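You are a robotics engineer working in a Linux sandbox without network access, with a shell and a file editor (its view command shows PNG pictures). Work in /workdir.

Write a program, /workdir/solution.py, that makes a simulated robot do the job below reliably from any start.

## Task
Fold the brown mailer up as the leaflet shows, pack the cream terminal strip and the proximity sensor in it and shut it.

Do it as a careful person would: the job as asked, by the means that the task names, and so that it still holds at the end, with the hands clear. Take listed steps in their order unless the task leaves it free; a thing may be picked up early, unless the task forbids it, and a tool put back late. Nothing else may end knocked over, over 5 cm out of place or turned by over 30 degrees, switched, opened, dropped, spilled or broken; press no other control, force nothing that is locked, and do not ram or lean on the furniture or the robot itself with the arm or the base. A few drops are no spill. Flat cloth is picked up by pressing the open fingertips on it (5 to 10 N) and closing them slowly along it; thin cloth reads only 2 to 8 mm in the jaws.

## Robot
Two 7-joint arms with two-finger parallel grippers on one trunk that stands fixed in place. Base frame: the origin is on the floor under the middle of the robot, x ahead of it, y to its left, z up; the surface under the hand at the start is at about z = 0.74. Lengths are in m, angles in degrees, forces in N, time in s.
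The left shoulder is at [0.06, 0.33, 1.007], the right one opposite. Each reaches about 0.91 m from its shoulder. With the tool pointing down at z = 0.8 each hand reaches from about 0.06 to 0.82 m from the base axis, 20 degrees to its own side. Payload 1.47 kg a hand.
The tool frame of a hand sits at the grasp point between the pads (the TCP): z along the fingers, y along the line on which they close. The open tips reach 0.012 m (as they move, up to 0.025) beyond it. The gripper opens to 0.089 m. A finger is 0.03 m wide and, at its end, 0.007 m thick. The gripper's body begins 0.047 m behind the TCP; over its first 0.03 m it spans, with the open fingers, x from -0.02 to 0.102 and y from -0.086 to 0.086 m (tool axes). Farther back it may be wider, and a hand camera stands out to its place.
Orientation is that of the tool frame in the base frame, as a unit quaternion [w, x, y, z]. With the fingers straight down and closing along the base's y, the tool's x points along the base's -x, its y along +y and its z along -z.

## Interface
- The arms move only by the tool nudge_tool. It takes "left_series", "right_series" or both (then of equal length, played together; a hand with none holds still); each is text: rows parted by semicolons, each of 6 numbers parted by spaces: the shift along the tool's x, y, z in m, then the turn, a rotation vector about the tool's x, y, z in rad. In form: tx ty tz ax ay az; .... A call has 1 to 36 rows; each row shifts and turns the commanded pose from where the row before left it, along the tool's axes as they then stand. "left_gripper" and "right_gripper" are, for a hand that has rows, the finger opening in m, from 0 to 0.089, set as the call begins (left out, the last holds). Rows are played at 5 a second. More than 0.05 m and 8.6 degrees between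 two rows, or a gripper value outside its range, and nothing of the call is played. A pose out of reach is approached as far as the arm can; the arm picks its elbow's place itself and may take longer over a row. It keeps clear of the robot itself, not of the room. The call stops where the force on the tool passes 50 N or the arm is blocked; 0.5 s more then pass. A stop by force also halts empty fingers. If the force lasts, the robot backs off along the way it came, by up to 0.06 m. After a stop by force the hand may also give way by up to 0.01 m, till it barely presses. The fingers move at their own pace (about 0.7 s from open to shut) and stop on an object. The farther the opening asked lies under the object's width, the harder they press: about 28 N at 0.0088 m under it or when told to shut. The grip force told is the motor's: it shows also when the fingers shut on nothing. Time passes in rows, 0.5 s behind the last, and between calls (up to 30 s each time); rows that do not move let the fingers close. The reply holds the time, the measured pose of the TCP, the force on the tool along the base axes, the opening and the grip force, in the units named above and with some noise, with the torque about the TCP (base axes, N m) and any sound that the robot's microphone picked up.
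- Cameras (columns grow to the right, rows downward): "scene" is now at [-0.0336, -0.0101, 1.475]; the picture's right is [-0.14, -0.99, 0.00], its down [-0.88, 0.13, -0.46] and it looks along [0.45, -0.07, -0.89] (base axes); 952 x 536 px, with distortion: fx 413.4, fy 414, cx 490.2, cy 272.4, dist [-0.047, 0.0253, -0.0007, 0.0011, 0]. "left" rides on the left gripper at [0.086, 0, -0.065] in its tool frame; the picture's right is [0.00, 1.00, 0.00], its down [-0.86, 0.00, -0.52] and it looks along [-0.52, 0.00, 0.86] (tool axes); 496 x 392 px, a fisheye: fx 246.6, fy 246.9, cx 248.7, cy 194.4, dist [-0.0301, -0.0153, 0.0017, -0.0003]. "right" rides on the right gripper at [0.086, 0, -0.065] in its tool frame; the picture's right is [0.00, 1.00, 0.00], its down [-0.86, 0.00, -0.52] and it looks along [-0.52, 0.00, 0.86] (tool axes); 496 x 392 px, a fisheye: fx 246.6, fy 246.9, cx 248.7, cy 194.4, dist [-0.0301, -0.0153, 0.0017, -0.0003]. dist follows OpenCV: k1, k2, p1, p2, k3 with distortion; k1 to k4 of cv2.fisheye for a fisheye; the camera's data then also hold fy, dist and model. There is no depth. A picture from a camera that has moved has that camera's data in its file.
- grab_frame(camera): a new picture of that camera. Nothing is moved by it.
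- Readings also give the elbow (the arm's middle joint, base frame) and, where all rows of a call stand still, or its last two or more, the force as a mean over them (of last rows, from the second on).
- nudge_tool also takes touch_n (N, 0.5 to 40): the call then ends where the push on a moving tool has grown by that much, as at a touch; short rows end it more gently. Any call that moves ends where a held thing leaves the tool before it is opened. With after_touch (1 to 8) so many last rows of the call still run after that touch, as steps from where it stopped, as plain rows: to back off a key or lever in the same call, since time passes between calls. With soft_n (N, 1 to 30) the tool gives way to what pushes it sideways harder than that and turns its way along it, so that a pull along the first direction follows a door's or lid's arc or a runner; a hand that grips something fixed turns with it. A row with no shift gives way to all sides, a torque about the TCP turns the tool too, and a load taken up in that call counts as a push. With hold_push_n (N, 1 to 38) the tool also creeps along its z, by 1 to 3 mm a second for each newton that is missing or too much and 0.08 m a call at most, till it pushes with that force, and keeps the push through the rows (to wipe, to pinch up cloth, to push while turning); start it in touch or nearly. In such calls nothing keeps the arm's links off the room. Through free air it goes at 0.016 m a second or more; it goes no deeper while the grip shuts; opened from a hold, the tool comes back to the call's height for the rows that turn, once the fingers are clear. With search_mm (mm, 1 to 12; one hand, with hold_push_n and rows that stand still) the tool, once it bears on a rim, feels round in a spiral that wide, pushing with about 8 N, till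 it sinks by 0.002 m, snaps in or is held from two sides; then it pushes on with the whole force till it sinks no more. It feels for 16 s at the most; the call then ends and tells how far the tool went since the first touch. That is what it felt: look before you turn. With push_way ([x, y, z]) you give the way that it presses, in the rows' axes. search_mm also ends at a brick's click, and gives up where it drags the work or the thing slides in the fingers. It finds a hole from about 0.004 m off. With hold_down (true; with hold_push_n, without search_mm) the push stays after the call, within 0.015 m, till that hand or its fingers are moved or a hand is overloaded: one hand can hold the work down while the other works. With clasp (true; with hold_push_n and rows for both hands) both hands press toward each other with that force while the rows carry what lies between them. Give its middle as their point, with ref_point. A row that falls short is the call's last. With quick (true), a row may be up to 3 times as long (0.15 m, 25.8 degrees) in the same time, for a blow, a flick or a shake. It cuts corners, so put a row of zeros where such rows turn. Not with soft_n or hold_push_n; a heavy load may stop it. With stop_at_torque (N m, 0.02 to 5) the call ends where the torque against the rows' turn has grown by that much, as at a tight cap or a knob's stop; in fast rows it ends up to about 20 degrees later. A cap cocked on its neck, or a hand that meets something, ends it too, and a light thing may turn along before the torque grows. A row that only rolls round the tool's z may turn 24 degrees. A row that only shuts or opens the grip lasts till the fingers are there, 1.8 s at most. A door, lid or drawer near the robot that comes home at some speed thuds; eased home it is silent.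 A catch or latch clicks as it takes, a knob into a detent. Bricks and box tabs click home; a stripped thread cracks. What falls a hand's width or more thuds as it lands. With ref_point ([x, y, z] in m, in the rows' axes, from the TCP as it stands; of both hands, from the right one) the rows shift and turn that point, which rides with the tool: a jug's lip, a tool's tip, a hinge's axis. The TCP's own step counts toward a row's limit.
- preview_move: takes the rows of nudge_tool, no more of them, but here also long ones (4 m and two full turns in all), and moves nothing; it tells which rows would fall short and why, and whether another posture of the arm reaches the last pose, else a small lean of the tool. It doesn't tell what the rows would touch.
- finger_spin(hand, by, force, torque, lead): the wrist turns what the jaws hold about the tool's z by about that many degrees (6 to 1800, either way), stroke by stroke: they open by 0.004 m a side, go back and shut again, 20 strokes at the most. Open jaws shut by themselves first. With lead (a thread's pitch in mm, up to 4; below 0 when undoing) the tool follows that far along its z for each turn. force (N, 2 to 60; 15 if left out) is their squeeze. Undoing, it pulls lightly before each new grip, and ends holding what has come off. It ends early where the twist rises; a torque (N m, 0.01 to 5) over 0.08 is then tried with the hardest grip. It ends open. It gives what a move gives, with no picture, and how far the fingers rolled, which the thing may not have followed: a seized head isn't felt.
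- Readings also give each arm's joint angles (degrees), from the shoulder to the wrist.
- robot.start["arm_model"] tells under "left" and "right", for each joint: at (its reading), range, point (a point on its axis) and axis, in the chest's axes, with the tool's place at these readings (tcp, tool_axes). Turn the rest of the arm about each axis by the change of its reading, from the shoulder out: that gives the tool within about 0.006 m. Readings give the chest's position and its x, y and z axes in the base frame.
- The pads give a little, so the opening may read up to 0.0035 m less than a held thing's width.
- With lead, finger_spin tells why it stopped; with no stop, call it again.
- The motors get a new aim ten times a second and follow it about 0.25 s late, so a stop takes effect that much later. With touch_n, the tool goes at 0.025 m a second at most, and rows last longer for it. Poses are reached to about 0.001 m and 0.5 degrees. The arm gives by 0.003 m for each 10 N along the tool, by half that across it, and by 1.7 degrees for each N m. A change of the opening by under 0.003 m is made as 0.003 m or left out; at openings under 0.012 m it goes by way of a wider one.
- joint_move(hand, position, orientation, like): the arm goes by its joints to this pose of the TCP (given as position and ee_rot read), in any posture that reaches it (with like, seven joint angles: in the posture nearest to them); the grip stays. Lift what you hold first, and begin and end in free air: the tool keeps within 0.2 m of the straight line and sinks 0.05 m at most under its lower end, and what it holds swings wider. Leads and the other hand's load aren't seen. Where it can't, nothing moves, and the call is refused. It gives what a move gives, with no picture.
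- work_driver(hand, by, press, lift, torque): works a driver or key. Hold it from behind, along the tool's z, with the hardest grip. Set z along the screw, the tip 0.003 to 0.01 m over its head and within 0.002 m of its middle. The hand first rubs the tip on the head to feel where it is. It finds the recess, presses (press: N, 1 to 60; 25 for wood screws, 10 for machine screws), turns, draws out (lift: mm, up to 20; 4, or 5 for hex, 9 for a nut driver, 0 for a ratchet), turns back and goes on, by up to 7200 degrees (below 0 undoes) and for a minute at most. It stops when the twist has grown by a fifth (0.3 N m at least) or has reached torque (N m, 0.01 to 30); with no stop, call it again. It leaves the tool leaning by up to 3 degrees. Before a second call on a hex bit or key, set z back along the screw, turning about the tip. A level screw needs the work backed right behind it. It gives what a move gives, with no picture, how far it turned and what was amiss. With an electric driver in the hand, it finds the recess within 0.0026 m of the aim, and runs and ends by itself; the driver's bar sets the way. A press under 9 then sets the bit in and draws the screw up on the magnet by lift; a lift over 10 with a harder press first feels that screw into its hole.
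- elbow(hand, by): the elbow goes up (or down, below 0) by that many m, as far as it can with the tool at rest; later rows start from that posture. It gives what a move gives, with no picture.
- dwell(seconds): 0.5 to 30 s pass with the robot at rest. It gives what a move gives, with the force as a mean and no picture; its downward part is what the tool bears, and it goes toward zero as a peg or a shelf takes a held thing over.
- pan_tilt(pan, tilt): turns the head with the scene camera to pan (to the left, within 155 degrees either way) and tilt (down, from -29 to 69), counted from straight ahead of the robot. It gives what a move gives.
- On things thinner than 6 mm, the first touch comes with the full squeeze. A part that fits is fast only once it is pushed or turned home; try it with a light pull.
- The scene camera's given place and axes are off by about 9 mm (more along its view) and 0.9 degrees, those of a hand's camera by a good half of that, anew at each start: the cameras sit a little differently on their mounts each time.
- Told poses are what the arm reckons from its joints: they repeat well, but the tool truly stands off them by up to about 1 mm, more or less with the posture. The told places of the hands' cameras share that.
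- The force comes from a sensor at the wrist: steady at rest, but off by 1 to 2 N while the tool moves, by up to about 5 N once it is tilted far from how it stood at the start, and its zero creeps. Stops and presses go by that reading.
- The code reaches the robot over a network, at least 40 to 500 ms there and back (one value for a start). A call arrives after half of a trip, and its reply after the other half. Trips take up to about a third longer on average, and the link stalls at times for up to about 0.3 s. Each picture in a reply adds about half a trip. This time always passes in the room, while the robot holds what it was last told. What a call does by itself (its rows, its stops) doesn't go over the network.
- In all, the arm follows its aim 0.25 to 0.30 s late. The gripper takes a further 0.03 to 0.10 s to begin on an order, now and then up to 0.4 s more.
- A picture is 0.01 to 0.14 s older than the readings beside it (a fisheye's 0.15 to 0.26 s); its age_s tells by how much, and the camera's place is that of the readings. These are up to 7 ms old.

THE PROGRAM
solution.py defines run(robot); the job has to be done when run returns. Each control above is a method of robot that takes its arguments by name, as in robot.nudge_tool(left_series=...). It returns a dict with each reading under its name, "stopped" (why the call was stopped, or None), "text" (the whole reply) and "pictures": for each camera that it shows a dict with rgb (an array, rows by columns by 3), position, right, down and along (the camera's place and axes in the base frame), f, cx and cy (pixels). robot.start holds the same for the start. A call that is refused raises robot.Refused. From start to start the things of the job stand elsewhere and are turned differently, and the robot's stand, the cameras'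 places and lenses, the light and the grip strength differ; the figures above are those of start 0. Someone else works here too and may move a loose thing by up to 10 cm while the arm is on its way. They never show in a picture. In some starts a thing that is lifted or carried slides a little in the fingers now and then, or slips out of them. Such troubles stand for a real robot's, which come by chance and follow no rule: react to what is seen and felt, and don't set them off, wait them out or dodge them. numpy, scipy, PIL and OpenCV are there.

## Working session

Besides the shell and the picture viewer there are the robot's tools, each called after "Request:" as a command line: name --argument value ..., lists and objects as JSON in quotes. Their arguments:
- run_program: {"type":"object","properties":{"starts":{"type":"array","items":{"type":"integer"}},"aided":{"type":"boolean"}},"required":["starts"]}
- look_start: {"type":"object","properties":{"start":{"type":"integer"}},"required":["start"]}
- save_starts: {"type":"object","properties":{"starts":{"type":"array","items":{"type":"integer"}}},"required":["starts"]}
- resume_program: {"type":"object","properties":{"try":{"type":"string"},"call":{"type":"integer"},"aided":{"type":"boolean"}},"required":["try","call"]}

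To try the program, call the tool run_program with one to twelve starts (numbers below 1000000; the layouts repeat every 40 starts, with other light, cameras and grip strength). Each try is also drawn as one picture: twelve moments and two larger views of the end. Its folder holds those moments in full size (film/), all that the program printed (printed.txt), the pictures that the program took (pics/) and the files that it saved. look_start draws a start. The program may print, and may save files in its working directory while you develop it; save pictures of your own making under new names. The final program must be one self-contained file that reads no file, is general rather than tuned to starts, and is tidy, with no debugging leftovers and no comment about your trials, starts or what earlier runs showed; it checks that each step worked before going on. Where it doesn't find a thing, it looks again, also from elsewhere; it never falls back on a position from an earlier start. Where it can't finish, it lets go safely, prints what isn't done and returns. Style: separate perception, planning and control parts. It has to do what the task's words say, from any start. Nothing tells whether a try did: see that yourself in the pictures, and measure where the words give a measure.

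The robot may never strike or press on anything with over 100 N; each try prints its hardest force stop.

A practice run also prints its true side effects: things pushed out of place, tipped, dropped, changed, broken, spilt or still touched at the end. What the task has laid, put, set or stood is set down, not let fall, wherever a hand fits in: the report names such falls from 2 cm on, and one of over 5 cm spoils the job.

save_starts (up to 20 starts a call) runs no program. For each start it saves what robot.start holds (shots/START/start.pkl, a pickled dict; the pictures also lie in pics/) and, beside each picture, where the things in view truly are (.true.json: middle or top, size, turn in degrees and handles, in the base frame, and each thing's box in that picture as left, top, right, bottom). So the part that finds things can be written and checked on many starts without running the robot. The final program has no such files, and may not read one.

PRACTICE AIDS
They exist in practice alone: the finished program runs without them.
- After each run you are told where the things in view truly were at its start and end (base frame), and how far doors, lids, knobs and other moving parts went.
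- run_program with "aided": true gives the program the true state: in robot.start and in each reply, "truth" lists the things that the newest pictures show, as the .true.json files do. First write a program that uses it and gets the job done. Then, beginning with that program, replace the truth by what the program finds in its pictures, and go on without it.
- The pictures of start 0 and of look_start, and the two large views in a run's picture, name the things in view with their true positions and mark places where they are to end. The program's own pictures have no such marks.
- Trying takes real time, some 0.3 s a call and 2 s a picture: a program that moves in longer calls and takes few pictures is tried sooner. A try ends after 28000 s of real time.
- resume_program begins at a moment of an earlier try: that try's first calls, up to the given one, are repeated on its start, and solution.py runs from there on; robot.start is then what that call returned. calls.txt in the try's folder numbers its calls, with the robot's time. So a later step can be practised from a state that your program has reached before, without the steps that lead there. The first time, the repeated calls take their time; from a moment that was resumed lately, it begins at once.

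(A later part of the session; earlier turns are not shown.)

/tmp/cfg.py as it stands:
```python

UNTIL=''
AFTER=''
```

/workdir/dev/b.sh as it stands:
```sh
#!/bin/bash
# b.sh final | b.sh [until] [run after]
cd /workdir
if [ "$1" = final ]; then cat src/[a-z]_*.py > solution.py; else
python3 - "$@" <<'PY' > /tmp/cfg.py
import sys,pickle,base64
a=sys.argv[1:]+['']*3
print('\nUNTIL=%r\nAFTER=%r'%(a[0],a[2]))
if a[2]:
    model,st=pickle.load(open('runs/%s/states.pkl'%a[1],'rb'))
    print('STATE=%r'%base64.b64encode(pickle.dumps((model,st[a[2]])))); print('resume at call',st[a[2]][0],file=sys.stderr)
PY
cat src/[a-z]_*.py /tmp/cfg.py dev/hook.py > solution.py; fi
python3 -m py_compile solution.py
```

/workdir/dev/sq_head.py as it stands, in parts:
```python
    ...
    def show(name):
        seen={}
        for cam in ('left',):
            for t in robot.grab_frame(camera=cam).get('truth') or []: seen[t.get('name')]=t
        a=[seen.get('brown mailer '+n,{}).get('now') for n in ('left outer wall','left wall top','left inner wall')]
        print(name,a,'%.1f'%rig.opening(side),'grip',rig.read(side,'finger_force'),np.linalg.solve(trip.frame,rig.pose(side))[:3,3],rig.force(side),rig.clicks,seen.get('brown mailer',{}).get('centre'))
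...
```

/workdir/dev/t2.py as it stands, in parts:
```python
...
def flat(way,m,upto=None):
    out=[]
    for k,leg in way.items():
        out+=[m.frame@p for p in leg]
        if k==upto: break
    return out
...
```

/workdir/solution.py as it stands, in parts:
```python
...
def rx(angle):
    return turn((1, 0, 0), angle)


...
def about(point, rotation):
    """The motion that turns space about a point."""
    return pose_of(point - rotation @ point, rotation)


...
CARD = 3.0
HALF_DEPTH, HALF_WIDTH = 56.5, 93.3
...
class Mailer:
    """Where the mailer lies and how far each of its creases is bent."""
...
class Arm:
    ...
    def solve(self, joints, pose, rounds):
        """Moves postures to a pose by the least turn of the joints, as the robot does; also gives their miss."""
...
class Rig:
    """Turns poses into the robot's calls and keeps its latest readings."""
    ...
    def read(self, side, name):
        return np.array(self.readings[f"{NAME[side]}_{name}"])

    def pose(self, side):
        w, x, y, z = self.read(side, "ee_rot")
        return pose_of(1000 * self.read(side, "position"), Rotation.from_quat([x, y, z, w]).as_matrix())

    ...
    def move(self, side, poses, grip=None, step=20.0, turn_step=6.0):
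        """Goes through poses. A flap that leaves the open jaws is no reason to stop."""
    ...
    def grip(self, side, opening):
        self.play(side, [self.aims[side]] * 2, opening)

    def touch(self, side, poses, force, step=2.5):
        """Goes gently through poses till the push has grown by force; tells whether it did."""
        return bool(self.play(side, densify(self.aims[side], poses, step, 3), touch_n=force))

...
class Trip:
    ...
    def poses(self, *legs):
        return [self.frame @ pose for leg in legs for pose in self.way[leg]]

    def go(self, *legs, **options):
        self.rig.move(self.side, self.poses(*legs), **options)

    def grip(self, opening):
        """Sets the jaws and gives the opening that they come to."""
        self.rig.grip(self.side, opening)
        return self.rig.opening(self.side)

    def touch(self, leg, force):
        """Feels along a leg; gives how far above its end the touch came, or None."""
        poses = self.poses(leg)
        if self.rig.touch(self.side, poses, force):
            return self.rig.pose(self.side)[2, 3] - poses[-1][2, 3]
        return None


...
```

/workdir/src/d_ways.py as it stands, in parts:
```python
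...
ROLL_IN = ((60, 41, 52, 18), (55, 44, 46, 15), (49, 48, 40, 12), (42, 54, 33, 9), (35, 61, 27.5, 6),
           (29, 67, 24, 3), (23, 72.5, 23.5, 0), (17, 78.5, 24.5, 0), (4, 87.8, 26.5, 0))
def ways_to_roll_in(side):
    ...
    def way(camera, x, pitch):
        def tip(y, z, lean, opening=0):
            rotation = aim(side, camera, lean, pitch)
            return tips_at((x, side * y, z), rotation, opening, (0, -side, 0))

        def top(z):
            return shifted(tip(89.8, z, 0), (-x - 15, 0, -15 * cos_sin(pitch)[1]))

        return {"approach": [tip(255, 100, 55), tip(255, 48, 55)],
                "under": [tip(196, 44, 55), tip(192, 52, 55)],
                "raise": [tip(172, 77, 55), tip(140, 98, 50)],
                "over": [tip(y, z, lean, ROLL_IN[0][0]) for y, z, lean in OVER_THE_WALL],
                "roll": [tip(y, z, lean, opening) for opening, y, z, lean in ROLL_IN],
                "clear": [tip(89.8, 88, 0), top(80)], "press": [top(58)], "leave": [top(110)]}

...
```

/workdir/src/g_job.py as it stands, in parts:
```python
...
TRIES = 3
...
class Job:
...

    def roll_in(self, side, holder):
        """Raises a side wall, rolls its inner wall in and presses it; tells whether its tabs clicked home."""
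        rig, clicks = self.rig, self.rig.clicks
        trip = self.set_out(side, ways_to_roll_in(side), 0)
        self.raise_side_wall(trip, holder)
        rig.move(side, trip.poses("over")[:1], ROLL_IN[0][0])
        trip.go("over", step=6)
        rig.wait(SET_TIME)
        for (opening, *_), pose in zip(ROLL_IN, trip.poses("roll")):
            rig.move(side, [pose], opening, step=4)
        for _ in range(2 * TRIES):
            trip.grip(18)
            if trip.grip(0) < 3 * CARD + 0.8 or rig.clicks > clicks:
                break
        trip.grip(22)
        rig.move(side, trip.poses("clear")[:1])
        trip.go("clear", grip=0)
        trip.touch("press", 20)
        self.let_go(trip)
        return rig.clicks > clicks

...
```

Request:
resume_program --try "065_start235" --call 219 --aided true

```text
start 235: the program ran to its end; ended at 615 s after 26 calls; force stops 0; side effects: spares box front is still touched; spares box left side is still touched; spares box left inner is still touched; picture: runs/070_start235/film.png
truly, at the start (base frame, m): brown mailer middle [0.315, -0.008, 0.741], turned -104.0 degrees; cream terminal strip middle [0.346, 0.333, 0.748], turned -9.0 degrees; brown mailer inside top [0.319, -0.009, 0.743], turned -104.0 degrees; proximity sensor middle [0.384, -0.321, 0.752], turned -86.0 degrees; brown mailer right lid wing middle [0.458, -0.153, 0.741], turned to 0.0 degrees (shut 90.0, open 0.0); brown mailer left lid wing middle [0.51, 0.051, 0.741], turned to 0.0 degrees (shut 90.0, open 0.0); brown mailer right back ear middle [0.37, -0.14, 0.741], turned to 0.0 degrees (shut 90.0, open 0.0); brown mailer left back ear middle [0.427, 0.082, 0.741], turned to 0.0 degrees (shut 90.0, open 0.0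); brown mailer left inner wall middle [0.363, 0.18, 0.741], turned to 0.0 degrees (shut 90.0, open 0.0); brown mailer lid middle [0.484, -0.051, 0.741], turned to -0.0 degrees (shut 90.0, open 0.0); brown mailer left wall top middle [0.354, 0.147, 0.741], turned to 0.0 degrees (shut 90.0, open 0.0); grey t-shirt middle [0.557, 0.467, 0.784], its own corners (two of the hem, then the upper outer ends) [[0.566, 0.373, 0.744], [0.538, 0.478, 0.742], [0.686, 0.387, 0.752], [0.497, 0.398, 0.741]], the middle of its top edge [0.589, 0.578, 0.744], 12% lying open; brown mailer tuck flap middle [0.564, -0.071, 0.741], turned to -0.0 degrees (shut 90.0, open 0.0); brown mailer right inner wall middle [0.267, -0.196, 0.741], turned to 0.0 degrees (shut 90.0, open 0.0); brown mailer right wall top middle [0.275, -0.163, 0.741], turned to 0.0 degrees (shut 90.0, open 0.0); yellow cloth middle [0.516, -0.479, 0.757], its own corners [[0.617, -0.454, 0.748], [0.596, -0.534, 0.741], [0.464, -0.515, 0.741], [0.467, -0.379, 0.741]], 29% lying open
truly, at the end (base frame, m): brown mailer middle [0.411, 0.061, 0.742], turned -77.0 degrees; cream terminal strip middle [0.346, 0.333, 0.748], turned -9.0 degrees; brown mailer inside top [0.415, 0.061, 0.743], turned -77.0 degrees; proximity sensor middle [0.384, -0.321, 0.752], turned -86.0 degrees; brown mailer left inner wall middle [0.394, 0.138, 0.776], turned to 84.9 degrees (shut 90.0, open 0.0); brown mailer left outer wall middle [0.391, 0.152, 0.774], turned to 89.6 degrees (shut 90.0, open 0.0); brown mailer left wall top middle [0.392, 0.149, 0.805], turned to 81.9 degrees (shut 90.0, open 0.0); brown mailer front wall middle [0.356, 0.048, 0.773], turned to 89.7 degrees (shut 90.0, open 0.0); brown mailer right inner wall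 middle [0.43, -0.024, 0.774], turned to 95.4 degrees (shut 90.0, open 0.0); brown mailer right wall top middle [0.431, -0.028, 0.805], turned to 83.9 degrees (shut 90.0, open 0.0); brown mailer right outer wall middle [0.432, -0.031, 0.773], turned to 89.6 degrees (shut 90.0, open 0.0); brown mailer left lid wing middle [0.447, 0.176, 0.86], turned to 0.2 degrees (shut 90.0, open 0.0); brown mailer right back ear middle [0.463, -0.02, 0.773], turned to 89.5 degrees (shut 90.0, open 0.0); brown mailer back wall middle [0.468, 0.073, 0.773], turned to 88.0 degrees (shut 90.0, open 0.0); brown mailer lid middle [0.47, 0.073, 0.86], turned to 1.1 degrees (shut 90.0, open 0.0); brown mailer right lid wing middle [0.493, -0.029, 0.86], turned to 0.2 degrees (shut 90.0, open 0.0)
truly, parts that move: brown mailer right lid wing turns from 90 (shut) to 0 (open) degrees: 0 at the start, 0 to 0.2 on the way, 0.2 at the end; brown mailer left lid wing turns from 90 (shut) to 0 (open) degrees: 0 at the start, 0 to 0.2 on the way, 0.2 at the end; brown mailer right back ear turns from 90 (shut) to 0 (open) degrees: 0 at the start, 0 to 89.5 on the way, 89.5 at the end; brown mailer left back ear turns from 90 (shut) to 0 (open) degrees: 0 at the start, 0 to 0 on the way, 0 at the end; brown mailer left inner wall turns from 90 (shut) to 0 (open) degrees: 0 at the start, 0 to 84.9 on the way, 84.9 at the end; brown mailer lid turns from 90 (shut) to 0 (open) degrees: -0 at the start, -0 to 1.1 on the way, 1.1 at the end; brown mailer left wall top turns from 90 (shut) to 0 (open) degrees: 0 at the start, 0 to 98.8 on the way, 81.9 at the end; brown mailer tuck flap turns from 90 (shut) to 0 (open) degrees: -0 at the start, -0 to -0 on the way, -0 at the end
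start [89.9, 98.8, 60.8] 25.3 grip 4.5 [-9.3 89.8 50.9] [ 0.6 -1.3 -0.1] 0 [0.411, 0.062, 0.742]
open [89.8, 98.4, 59.0] 28.8 grip 0.7 [-9.3 90.3 51.1] [ 0.2 -1.4  0.2] 0 [0.411, 0.062, 0.742]
sq [89.1, 91.8, 71.5] 22.4 grip 20.9 [-9.  90.8 51.5] [-0.2  2.3  2. ] 0 [0.411, 0.061, 0.742]
open [89.0, 94.4, 65.4] 25.6 grip 1.0 [-9.4 90.  50.5] [ 0.7 -0.8  0.1] 0 [0.411, 0.062, 0.742]
sq [89.0, 89.5, 74.7] 21.8 grip 19.5 [-8.5 91.  51.2] [0.8 2.2 0.5] 0 [0.412, 0.061, 0.742]
open [89.0, 91.9, 68.2] 25.3 grip 1.2 [-9.  90.2 51.4] [ 1.1 -0.8 -0.1] 0 [0.411, 0.062, 0.742]
sq [89.2, 86.8, 78.3] 20.8 grip 19.9 [-8.5 91.5 51.8] [0.  2.9 2.3] 0 [0.411, 0.061, 0.742]
open [89.2, 90.2, 70.7] 24.3 grip 1.1 [-8.8 90.  51. ] [0.5 0.3 0.9] 0 [0.411, 0.062, 0.742]
sq [89.4, 85.5, 79.9] 20.8 grip 19.6 [-8.7 91.1 51.3] [0.4 3.2 3.3] 0 [0.411, 0.061, 0.742]
open [88.9, 90.5, 70.9] 24.0 grip 1.5 [-8.9 90.8 51.4] [1.  0.1 0.7] 0 [0.411, 0.062, 0.742]
sq [89.4, 84.0, 82.1] 20.5 grip 19.4 [-8.6 91.3 51.6] [0.6 3.4 2.8] 0 [0.411, 0.061, 0.742]
open [89.1, 90.1, 73.4] 22.4 grip 1.2 [-9.  91.2 51. ] [0.9 0.6 0.5] 0 [0.411, 0.062, 0.742]
sq [89.6, 82.3, 84.4] 19.8 grip 20.5 [-8.6 91.3 51.5] [0.7 3.7 2.1] 0 [0.411, 0.061, 0.742]
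```

```bash
cd /workdir; cat src/[a-z]_*.py dev/sq3.py > solution.py
```

```text
(no output)
```

Request:
resume_program --try "065_start235" --call 219 --aided true

```text
start 235: the program ran to its end; ended at 604 s after 11 calls; force stops 0; side effects: spares box front is still touched; spares box left side is still touched; spares box left inner is still touched; picture: runs/071_start235/film.png
truly, at the start (base frame, m): brown mailer middle [0.315, -0.008, 0.741], turned -104.0 degrees; cream terminal strip middle [0.346, 0.333, 0.748], turned -9.0 degrees; brown mailer inside top [0.319, -0.009, 0.743], turned -104.0 degrees; proximity sensor middle [0.384, -0.321, 0.752], turned -86.0 degrees; brown mailer right lid wing middle [0.458, -0.153, 0.741], turned to 0.0 degrees (shut 90.0, open 0.0); brown mailer left lid wing middle [0.51, 0.051, 0.741], turned to 0.0 degrees (shut 90.0, open 0.0); brown mailer right back ear middle [0.37, -0.14, 0.741], turned to 0.0 degrees (shut 90.0, open 0.0); brown mailer left back ear middle [0.427, 0.082, 0.741], turned to 0.0 degrees (shut 90.0, open 0.0); brown mailer left inner wall middle [0.363, 0.18, 0.741], turned to 0.0 degrees (shut 90.0, open 0.0); brown mailer lid middle [0.484, -0.051, 0.741], turned to -0.0 degrees (shut 90.0, open 0.0); brown mailer left wall top middle [0.354, 0.147, 0.741], turned to 0.0 degrees (shut 90.0, open 0.0); grey t-shirt middle [0.557, 0.467, 0.784], its own corners (two of the hem, then the upper outer ends) [[0.566, 0.373, 0.744], [0.538, 0.478, 0.742], [0.686, 0.387, 0.752], [0.497, 0.398, 0.741]], the middle of its top edge [0.589, 0.578, 0.744], 12% lying open; brown mailer tuck flap middle [0.564, -0.071, 0.741], turned to -0.0 degrees (shut 90.0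, open 0.0); brown mailer right inner wall middle [0.267, -0.196, 0.741], turned to 0.0 degrees (shut 90.0, open 0.0); brown mailer right wall top middle [0.275, -0.163, 0.741], turned to 0.0 degrees (shut 90.0, open 0.0); yellow cloth middle [0.516, -0.479, 0.757], its own corners [[0.617, -0.454, 0.748], [0.596, -0.534, 0.741], [0.464, -0.515, 0.741], [0.467, -0.379, 0.741]], 29% lying open
truly, at the end (base frame, m): brown mailer middle [0.412, 0.058, 0.742], turned -77.0 degrees; cream terminal strip middle [0.346, 0.333, 0.748], turned -9.0 degrees; brown mailer inside top [0.416, 0.059, 0.743], turned -77.0 degrees; proximity sensor middle [0.384, -0.321, 0.752], turned -86.0 degrees; brown mailer left inner wall middle [0.394, 0.143, 0.776], turned to 108.8 degrees (shut 90.0, open 0.0); brown mailer left outer wall middle [0.392, 0.149, 0.773], turned to 90.4 degrees (shut 90.0, open 0.0); brown mailer left wall top middle [0.393, 0.146, 0.806], turned to 71.3 degrees (shut 90.0, open 0.0); brown mailer left front ear middle [0.362, 0.14, 0.772], turned to 89.9 degrees (shut 90.0, open 0.0); brown mailer front wall middle [0.357, 0.046, 0.773], turned to 89.9 degrees (shut 90.0, open 0.0); brown mailer left back ear middle [0.425, 0.153, 0.773], turned to 90.0 degrees (shut 90.0, open 0.0); brown mailer right inner wall middle [0.431, -0.026, 0.775], turned to 95.4 degrees (shut 90.0, open 0.0); brown mailer right wall top middle [0.432, -0.029, 0.805], turned to 83.9 degrees (shut 90.0, open 0.0); brown mailer right outer wall middle [0.433, -0.033, 0.774], turned to 89.6 degrees (shut 90.0, open 0.0); brown mailer left lid wing middle [0.449, 0.175, 0.86], turned to 0.2 degrees (shut 90.0, open 0.0); brown mailer right back ear middle [0.464, -0.022, 0.773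], turned to 89.5 degrees (shut 90.0, open 0.0); brown mailer back wall middle [0.469, 0.071, 0.773], turned to 87.5 degrees (shut 90.0, open 0.0)
truly, parts that move: brown mailer right lid wing turns from 90 (shut) to 0 (open) degrees: 0 at the start, 0 to 0.2 on the way, 0.2 at the end; brown mailer left lid wing turns from 90 (shut) to 0 (open) degrees: 0 at the start, 0 to 0.2 on the way, 0.2 at the end; brown mailer right back ear turns from 90 (shut) to 0 (open) degrees: 0 at the start, 0 to 89.5 on the way, 89.5 at the end; brown mailer left back ear turns from 90 (shut) to 0 (open) degrees: 0 at the start, 0 to 90 on the way, 90 at the end; brown mailer left inner wall turns from 90 (shut) to 0 (open) degrees: 0 at the start, 0 to 108.8 on the way, 108.8 at the end; brown mailer lid turns from 90 (shut) to 0 (open) degrees: -0 at the start, -0 to 1.1 on the way, 0.9 at the end; brown mailer left wall top turns from 90 (shut) to 0 (open) degrees: 0 at the start, 0 to 98.8 on the way, 71.3 at the end; brown mailer tuck flap turns from 90 (shut) to 0 (open) degrees: -0 at the start, -0 to -0 on the way, -0 at the end
start [89.9, 98.8, 60.8] 25.3 grip 4.5 [-9.3 89.8 50.9] [ 0.6 -1.3 -0.1] 0 [0.411, 0.062, 0.742]
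sq [89.1, 93.6, 68.9] 22.7 grip 20.2 [-8.8 90.7 51.5] [0.1 1.1 0.3] 0 [0.412, 0.062, 0.742]
rock [89.3, 74.6, 97.0] 16.0 grip 20.6 [-8.9 95.1 51.3] [ 0.3  5.3 -0.1] 0 [0.412, 0.06, 0.742]
back [89.5, 74.2, 97.6] 19.2 grip 1.0 [-9.3 91.5 50.4] [0.6 2.6 0.7] 0 [0.412, 0.061, 0.742]
sq [90.4, 71.3, 108.8] 9.6 grip 21.2 [-9.  93.2 50.4] [0.4 7.7 0.2] 0 [0.412, 0.058, 0.742]
```

```bash
cd /workdir; python3 - <<'E'
p='src/d_ways.py'; s=open(p).read()
s=s.replace('''        return {"approach": [tip(255, 100, 55), tip(255, 48, 55)],
''','''        roll = [tip(y, z, lean, opening) for opening, y, z, lean in ROLL_IN]
        return {"approach": [tip(255, 100, 55), tip(255, 48, 55)],
''')
s=s.replace('''                "roll": [tip(y, z, lean, opening) for opening, y, z, lean in ROLL_IN],
''','''                "roll": roll, "rock": [about(np.array([0, side * HALF_WIDTH, 26]), rx(-side * 8)) @ roll[-1]],
''')
open(p,'w').write(s)
p='src/g_job.py'; s=open(p).read()
s=s.replace('''        for _ in range(2 * TRIES):
            trip.grip(18)
            if trip.grip(0) < 3 * CARD + 0.8 or rig.clicks > clicks:
                break
        trip.grip(22)
''','''        self.flatten_side_wall(trip, clicks)
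        trip.grip(22)
''')
s=s.replace('''    def roll_in(self, side, holder):
''','''    def flatten_side_wall(self, trip, clicks):
        """Squeezes the doubled wall flat. If its tabs jam on the floor, the hand rocks and the inner pad draws them up."""
        rig, side = self.rig, trip.side
        trip.grip(18)
        for _ in range(3 * TRIES):
            opening = trip.grip(0)
            if opening < 3 * CARD + 0.8 or rig.clicks > clicks:
                return
            if opening > 5 * CARD:
                trip.go("rock", turn_step=2)
            trip.grip(max(18, rig.opening(side) + 3))
            rig.move(side, trip.poses("roll")[-1:])

    def roll_in(self, side, holder):
''')
open(p,'w').write(s)
open('/workdir/dev/sq4.py','w').write(open('/workdir/dev/sq_head.py').read()+'''    frame=Mailer(411.2,61.1,13.0).frame; trip.frame=frame; print(np.linalg.solve(frame,rig.pose(side))[:3,3],np.linalg.solve(frame,trip.poses('roll')[-1])[:3,3])
    call=Rig.call
    def spy(self,control,**a):
        r=call(self,control,**a); show(r or ''); return r
    Rig.call=spy
    j.flatten_side_wall(trip,0)
    trip.grip(22); rig.move(side, trip.poses("clear")[:1]); trip.go("clear", grip=0); trip.touch("press", 20); trip.go('leave')
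''')
E
cat src/[a-z]_*.py dev/sq4.py > solution.py
```

```text
(no output)
```

Request:
resume_program --try "065_start235" --call 221 --aided true

```text
start 235: the program ran to its end; ended at 621 s after 24 calls; force stops 0; side effects: spares box front is still touched; picture: runs/072_start235/film.png
truly, at the start (base frame, m): brown mailer middle [0.315, -0.008, 0.741], turned -104.0 degrees; cream terminal strip middle [0.346, 0.333, 0.748], turned -9.0 degrees; brown mailer inside top [0.319, -0.009, 0.743], turned -104.0 degrees; proximity sensor middle [0.384, -0.321, 0.752], turned -86.0 degrees; brown mailer right lid wing middle [0.458, -0.153, 0.741], turned to 0.0 degrees (shut 90.0, open 0.0); brown mailer left lid wing middle [0.51, 0.051, 0.741], turned to 0.0 degrees (shut 90.0, open 0.0); brown mailer right back ear middle [0.37, -0.14, 0.741], turned to 0.0 degrees (shut 90.0, open 0.0); brown mailer left back ear middle [0.427, 0.082, 0.741], turned to 0.0 degrees (shut 90.0, open 0.0); brown mailer left inner wall middle [0.363, 0.18, 0.741], turned to 0.0 degrees (shut 90.0, open 0.0); brown mailer lid middle [0.484, -0.051, 0.741], turned to -0.0 degrees (shut 90.0, open 0.0); brown mailer left wall top middle [0.354, 0.147, 0.741], turned to 0.0 degrees (shut 90.0, open 0.0); grey t-shirt middle [0.557, 0.467, 0.784], its own corners (two of the hem, then the upper outer ends) [[0.566, 0.373, 0.744], [0.538, 0.478, 0.742], [0.686, 0.387, 0.752], [0.497, 0.398, 0.741]], the middle of its top edge [0.589, 0.578, 0.744], 12% lying open; brown mailer tuck flap middle [0.564, -0.071, 0.741], turned to -0.0 degrees (shut 90.0, open 0.0); brown mailer right inner wall middle [0.267, -0.196, 0.741], turned to 0.0 degrees (shut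 90.0, open 0.0); brown mailer right wall top middle [0.275, -0.163, 0.741], turned to 0.0 degrees (shut 90.0, open 0.0); yellow cloth middle [0.516, -0.479, 0.757], its own corners [[0.617, -0.454, 0.748], [0.596, -0.534, 0.741], [0.464, -0.515, 0.741], [0.467, -0.379, 0.741]], 29% lying open
truly, at the end (base frame, m): brown mailer middle [0.411, 0.062, 0.742], turned -77.0 degrees; cream terminal strip middle [0.346, 0.333, 0.748], turned -9.0 degrees; brown mailer inside top [0.415, 0.063, 0.743], turned -77.0 degrees; proximity sensor middle [0.384, -0.321, 0.752], turned -86.0 degrees; brown mailer front wall middle [0.356, 0.049, 0.773], turned to 89.7 degrees (shut 90.0, open 0.0); brown mailer left wall top middle [0.391, 0.15, 0.805], turned to 87.1 degrees (shut 90.0, open 0.0); brown mailer right inner wall middle [0.43, -0.022, 0.775], turned to 95.4 degrees (shut 90.0, open 0.0); brown mailer right wall top middle [0.431, -0.026, 0.806], turned to 83.9 degrees (shut 90.0, open 0.0); brown mailer left lid wing middle [0.444, 0.178, 0.86], turned to 0.2 degrees (shut 90.0, open 0.0); brown mailer right outer wall middle [0.432, -0.029, 0.774], turned to 89.6 degrees (shut 90.0, open 0.0); brown mailer left inner wall middle [0.392, 0.146, 0.774], turned to 92.3 degrees (shut 90.0, open 0.0); brown mailer left outer wall middle [0.391, 0.153, 0.773], turned to 89.6 degrees (shut 90.0, open 0.0); brown mailer left back ear middle [0.423, 0.157, 0.772], turned to 89.5 degrees (shut 90.0, open 0.0); brown mailer lid middle [0.467, 0.075, 0.86], turned to 1.0 degrees (shut 90.0, open 0.0); brown mailer back wall middle [0.467, 0.075, 0.773], turned to 89.1 degrees (shut 90.0, open 0.0); brown mailer tuck flap middle [0.466, 0.075, 0.942], turned to 1.3 degrees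 (shut 90.0, open 0.0)
truly, parts that move: brown mailer right lid wing turns from 90 (shut) to 0 (open) degrees: 0 at the start, 0 to 0.2 on the way, 0.2 at the end; brown mailer left lid wing turns from 90 (shut) to 0 (open) degrees: 0 at the start, 0 to 0.2 on the way, 0.2 at the end; brown mailer right back ear turns from 90 (shut) to 0 (open) degrees: 0 at the start, 0 to 89.5 on the way, 89.5 at the end; brown mailer left back ear turns from 90 (shut) to 0 (open) degrees: 0 at the start, 0 to 89.5 on the way, 89.5 at the end; brown mailer left inner wall turns from 90 (shut) to 0 (open) degrees: 0 at the start, 0 to 108.9 on the way, 92.3 at the end; brown mailer lid turns from 90 (shut) to 0 (open) degrees: -0 at the start, -0 to 1.1 on the way, 1 at the end; brown mailer left wall top turns from 90 (shut) to 0 (open) degrees: 0 at the start, 0 to 98.8 on the way, 87.1 at the end; brown mailer tuck flap turns from 90 (shut) to 0 (open) degrees: -0 at the start, -0 to 1.3 on the way, 1.3 at the end
start [89.0, 84.7, 81.6] 19.8 grip 16.9 [-9.3 89.8 50.9] [ 1.3 -4.7 -0.7] 0 [0.411, 0.065, 0.744]
[-7.9 89.1 51.5] [-9.3 89.8 50.9]
 [89.0, 83.0, 84.0] 18.9 grip 2.0 [-7.8 88.2 51.2] [ 0.8 -2.6 -0.3] 0 [0.411, 0.063, 0.742]
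 [89.1, 78.0, 91.6] 17.3 grip 18.6 [-7.7 88.5 51.6] [ 0.9 -0.9  0.5] 0 [0.411, 0.063, 0.742]
 [89.7, 69.6, 106.7] 12.5 grip 21.1 [-9.4 93.7 50.8] [ 3.1 -3.4 -0.2] 0 [0.41, 0.063, 0.743]
 [89.7, 69.7, 106.7] 17.9 grip 0.1 [-9.  93.3 50.7] [ 0.6 -0.1 -0.1] 0 [0.412, 0.062, 0.742]
 [89.7, 69.7, 106.6] 17.9 grip 0.0 [-8.7 91.6 50.7] [ 0.7  0.1 -0.3] 0 [0.411, 0.062, 0.742]
 [90.3, 71.2, 108.9] 9.6 grip 20.5 [-9.5 90.6 50.7] [ 0.6 -0.1  0. ] 0 [0.411, 0.062, 0.742]
 [89.7, 77.3, 101.8] 22.4 grip 0.0 [-9.3 90.5 50.8] [ 0.7 -0.1  0. ] 0 [0.411, 0.062, 0.742]
 [89.7, 77.9, 101.3] 22.4 grip 0.1 [ -8.9  89.4 111.8] [ 0.5  0.2 -0.2] 0 [0.411, 0.062, 0.742]
 [89.7, 78.1, 101.1] 0.0 grip 15.2 [-19.2  90.7 106.4] [ 0.8  0.  -0.2] 0 [0.411, 0.062, 0.742]
stopped in row 9 (left hand): the force on the tool changed by as much as was asked; the commanded pose now lies on the row's line, as far along as the tool got [89.6, 87.5, 92.4] 0.0 grip 15.3 [-19.1  89.1  92.6] [ 0.  -0.9  2.3] 2 [0.411, 0.062, 0.742]
 [89.6, 87.2, 92.3] 0.0 grip 15.6 [-19.2  91.7 136.8] [ 0.4 -0.1  0.1] 2 [0.411, 0.062, 0.742]
```

Request:
resume_program --try "065_start235" --call 233 --aided true

```text
start 235: the program ran to its end; ended at 630 s after 16 calls; force stops 0; side effects: spares box front is still touched; picture: runs/073_start235/film.png
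truly, at the start (base frame, m): brown mailer middle [0.315, -0.008, 0.741], turned -104.0 degrees; cream terminal strip middle [0.346, 0.333, 0.748], turned -9.0 degrees; brown mailer inside top [0.319, -0.009, 0.743], turned -104.0 degrees; proximity sensor middle [0.384, -0.321, 0.752], turned -86.0 degrees; brown mailer right lid wing middle [0.458, -0.153, 0.741], turned to 0.0 degrees (shut 90.0, open 0.0); brown mailer left lid wing middle [0.51, 0.051, 0.741], turned to 0.0 degrees (shut 90.0, open 0.0); brown mailer right back ear middle [0.37, -0.14, 0.741], turned to 0.0 degrees (shut 90.0, open 0.0); brown mailer left back ear middle [0.427, 0.082, 0.741], turned to 0.0 degrees (shut 90.0, open 0.0); brown mailer left inner wall middle [0.363, 0.18, 0.741], turned to 0.0 degrees (shut 90.0, open 0.0); brown mailer lid middle [0.484, -0.051, 0.741], turned to -0.0 degrees (shut 90.0, open 0.0); brown mailer left wall top middle [0.354, 0.147, 0.741], turned to 0.0 degrees (shut 90.0, open 0.0); grey t-shirt middle [0.557, 0.467, 0.784], its own corners (two of the hem, then the upper outer ends) [[0.566, 0.373, 0.744], [0.538, 0.478, 0.742], [0.686, 0.387, 0.752], [0.497, 0.398, 0.741]], the middle of its top edge [0.589, 0.578, 0.744], 12% lying open; brown mailer tuck flap middle [0.564, -0.071, 0.741], turned to -0.0 degrees (shut 90.0, open 0.0); brown mailer right inner wall middle [0.267, -0.196, 0.741], turned to 0.0 degrees (shut 90.0, open 0.0); brown mailer right wall top middle [0.275, -0.163, 0.741], turned to 0.0 degrees (shut 90.0, open 0.0); yellow cloth middle [0.516, -0.479, 0.757], its own corners [[0.617, -0.454, 0.748], [0.596, -0.534, 0.741], [0.464, -0.515, 0.741], [0.467, -0.379, 0.741]], 29% lying open
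truly, at the end (base frame, m): brown mailer middle [0.411, 0.062, 0.742], turned -77.0 degrees; cream terminal strip middle [0.346, 0.333, 0.748], turned -9.0 degrees; brown mailer inside top [0.415, 0.063, 0.743], turned -77.0 degrees; proximity sensor middle [0.384, -0.321, 0.752], turned -86.0 degrees; brown mailer front wall middle [0.356, 0.049, 0.773], turned to 89.8 degrees (shut 90.0, open 0.0); brown mailer left wall top middle [0.391, 0.15, 0.805], turned to 87.2 degrees (shut 90.0, open 0.0); brown mailer right inner wall middle [0.43, -0.022, 0.775], turned to 95.4 degrees (shut 90.0, open 0.0); brown mailer right wall top middle [0.431, -0.026, 0.805], turned to 83.9 degrees (shut 90.0, open 0.0); brown mailer left lid wing middle [0.444, 0.177, 0.86], turned to 0.2 degrees (shut 90.0, open 0.0); brown mailer right outer wall middle [0.432, -0.029, 0.774], turned to 89.6 degrees (shut 90.0, open 0.0); brown mailer left inner wall middle [0.392, 0.146, 0.774], turned to 92.1 degrees (shut 90.0, open 0.0); brown mailer left outer wall middle [0.391, 0.153, 0.773], turned to 89.6 degrees (shut 90.0, open 0.0); brown mailer left back ear middle [0.422, 0.157, 0.772], turned to 89.5 degrees (shut 90.0, open 0.0); brown mailer lid middle [0.467, 0.075, 0.86], turned to 1.0 degrees (shut 90.0, open 0.0); brown mailer back wall middle [0.467, 0.075, 0.773], turned to 89.1 degrees (shut 90.0, open 0.0); brown mailer tuck flap middle [0.466, 0.075, 0.942], turned to 1.3 degrees (shut 90.0, open 0.0)
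truly, parts that move: brown mailer right lid wing turns from 90 (shut) to 0 (open) degrees: 0 at the start, 0 to 0.2 on the way, 0.2 at the end; brown mailer left lid wing turns from 90 (shut) to 0 (open) degrees: 0 at the start, 0 to 0.2 on the way, 0.2 at the end; brown mailer right back ear turns from 90 (shut) to 0 (open) degrees: 0 at the start, 0 to 89.5 on the way, 89.5 at the end; brown mailer left back ear turns from 90 (shut) to 0 (open) degrees: 0 at the start, 0 to 89.5 on the way, 89.5 at the end; brown mailer left inner wall turns from 90 (shut) to 0 (open) degrees: 0 at the start, 0 to 109 on the way, 92.1 at the end; brown mailer lid turns from 90 (shut) to 0 (open) degrees: -0 at the start, -0 to 1.1 on the way, 1 at the end; brown mailer left wall top turns from 90 (shut) to 0 (open) degrees: 0 at the start, 0 to 98.8 on the way, 87.2 at the end; brown mailer tuck flap turns from 90 (shut) to 0 (open) degrees: -0 at the start, -0 to 1.3 on the way, 1.3 at the end
start [89.4, 72.9, 100.0] 14.4 grip 21.1 [-9.3 89.8 50.9] [0.4 2.7 0.4] 0 [0.411, 0.061, 0.742]
[-7.6 88.6 51.3] [-9.3 89.8 50.9]
 [89.4, 72.8, 100.2] 18.2 grip 0.0 [-7.6 88.5 51.4] [0.6 0.3 0.2] 0 [0.411, 0.062, 0.742]
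 [89.9, 71.1, 109.0] 9.6 grip 20.6 [-7.4 90.  51.2] [0.3 3.1 0.9] 0 [0.412, 0.061, 0.742]
 [89.7, 78.4, 100.8] 21.8 grip 0.1 [-7.9 88.5 51.5] [ 0.6  0.1 -0.2] 0 [0.411, 0.062, 0.742]
 [89.6, 78.9, 100.3] 21.8 grip 0.0 [ -9.7  89.5 111.7] [ 0.6  0.1 -0.1] 0 [0.411, 0.062, 0.742]
 [89.6, 79.2, 100.1] 0.0 grip 14.9 [-19.7  90.2 106.3] [ 0.  -0.1 -0.5] 0 [0.411, 0.062, 0.742]
 [90.4, 87.5, 92.8] 0.0 grip 15.4 [-19.   88.8  92. ] [-1.4  3.6 17.6] 2 [0.411, 0.062, 0.742]
 [89.6, 87.2, 92.1] 0.0 grip 15.4 [-19.7  89.1 136.4] [ 0.6 -0.1  0.1] 2 [0.411, 0.062, 0.742]
```

```bash
cd /workdir; dev/b.sh final; cp solution.py dev/final_v4.py; diff dev/final_v3.py solution.py; awk 'length>130' solution.py | wc -l
```

```text
756a757
>         roll = [tip(y, z, lean, opening) for opening, y, z, lean in ROLL_IN]
761c762
<                 "roll": [tip(y, z, lean, opening) for opening, y, z, lean in ROLL_IN],
---
>                 "roll": roll, "rock": [about(np.array([0, side * HALF_WIDTH, 26]), rx(-side * 8)) @ roll[-1]],
1560a1562,1574
>     def flatten_side_wall(self, trip, clicks):
>         """Squeezes the doubled wall flat. If its tabs jam on the floor, the hand rocks and the inner pad draws them up."""
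>         rig, side = self.rig, trip.side
>         trip.grip(18)
>         for _ in range(3 * TRIES):
>             opening = trip.grip(0)
>             if opening < 3 * CARD + 0.8 or rig.clicks > clicks:
>                 return
>             if opening > 5 * CARD:
>                 trip.go("rock", turn_step=2)
>             trip.grip(max(18, rig.opening(side) + 3))
>             rig.move(side, trip.poses("roll")[-1:])
> 
1571,1574c1585
<         for _ in range(2 * TRIES):
<             trip.grip(18)
<             if trip.grip(0) < 3 * CARD + 0.8 or rig.clicks > clicks:
<                 break
---
>         self.flatten_side_wall(trip, clicks)
0
```

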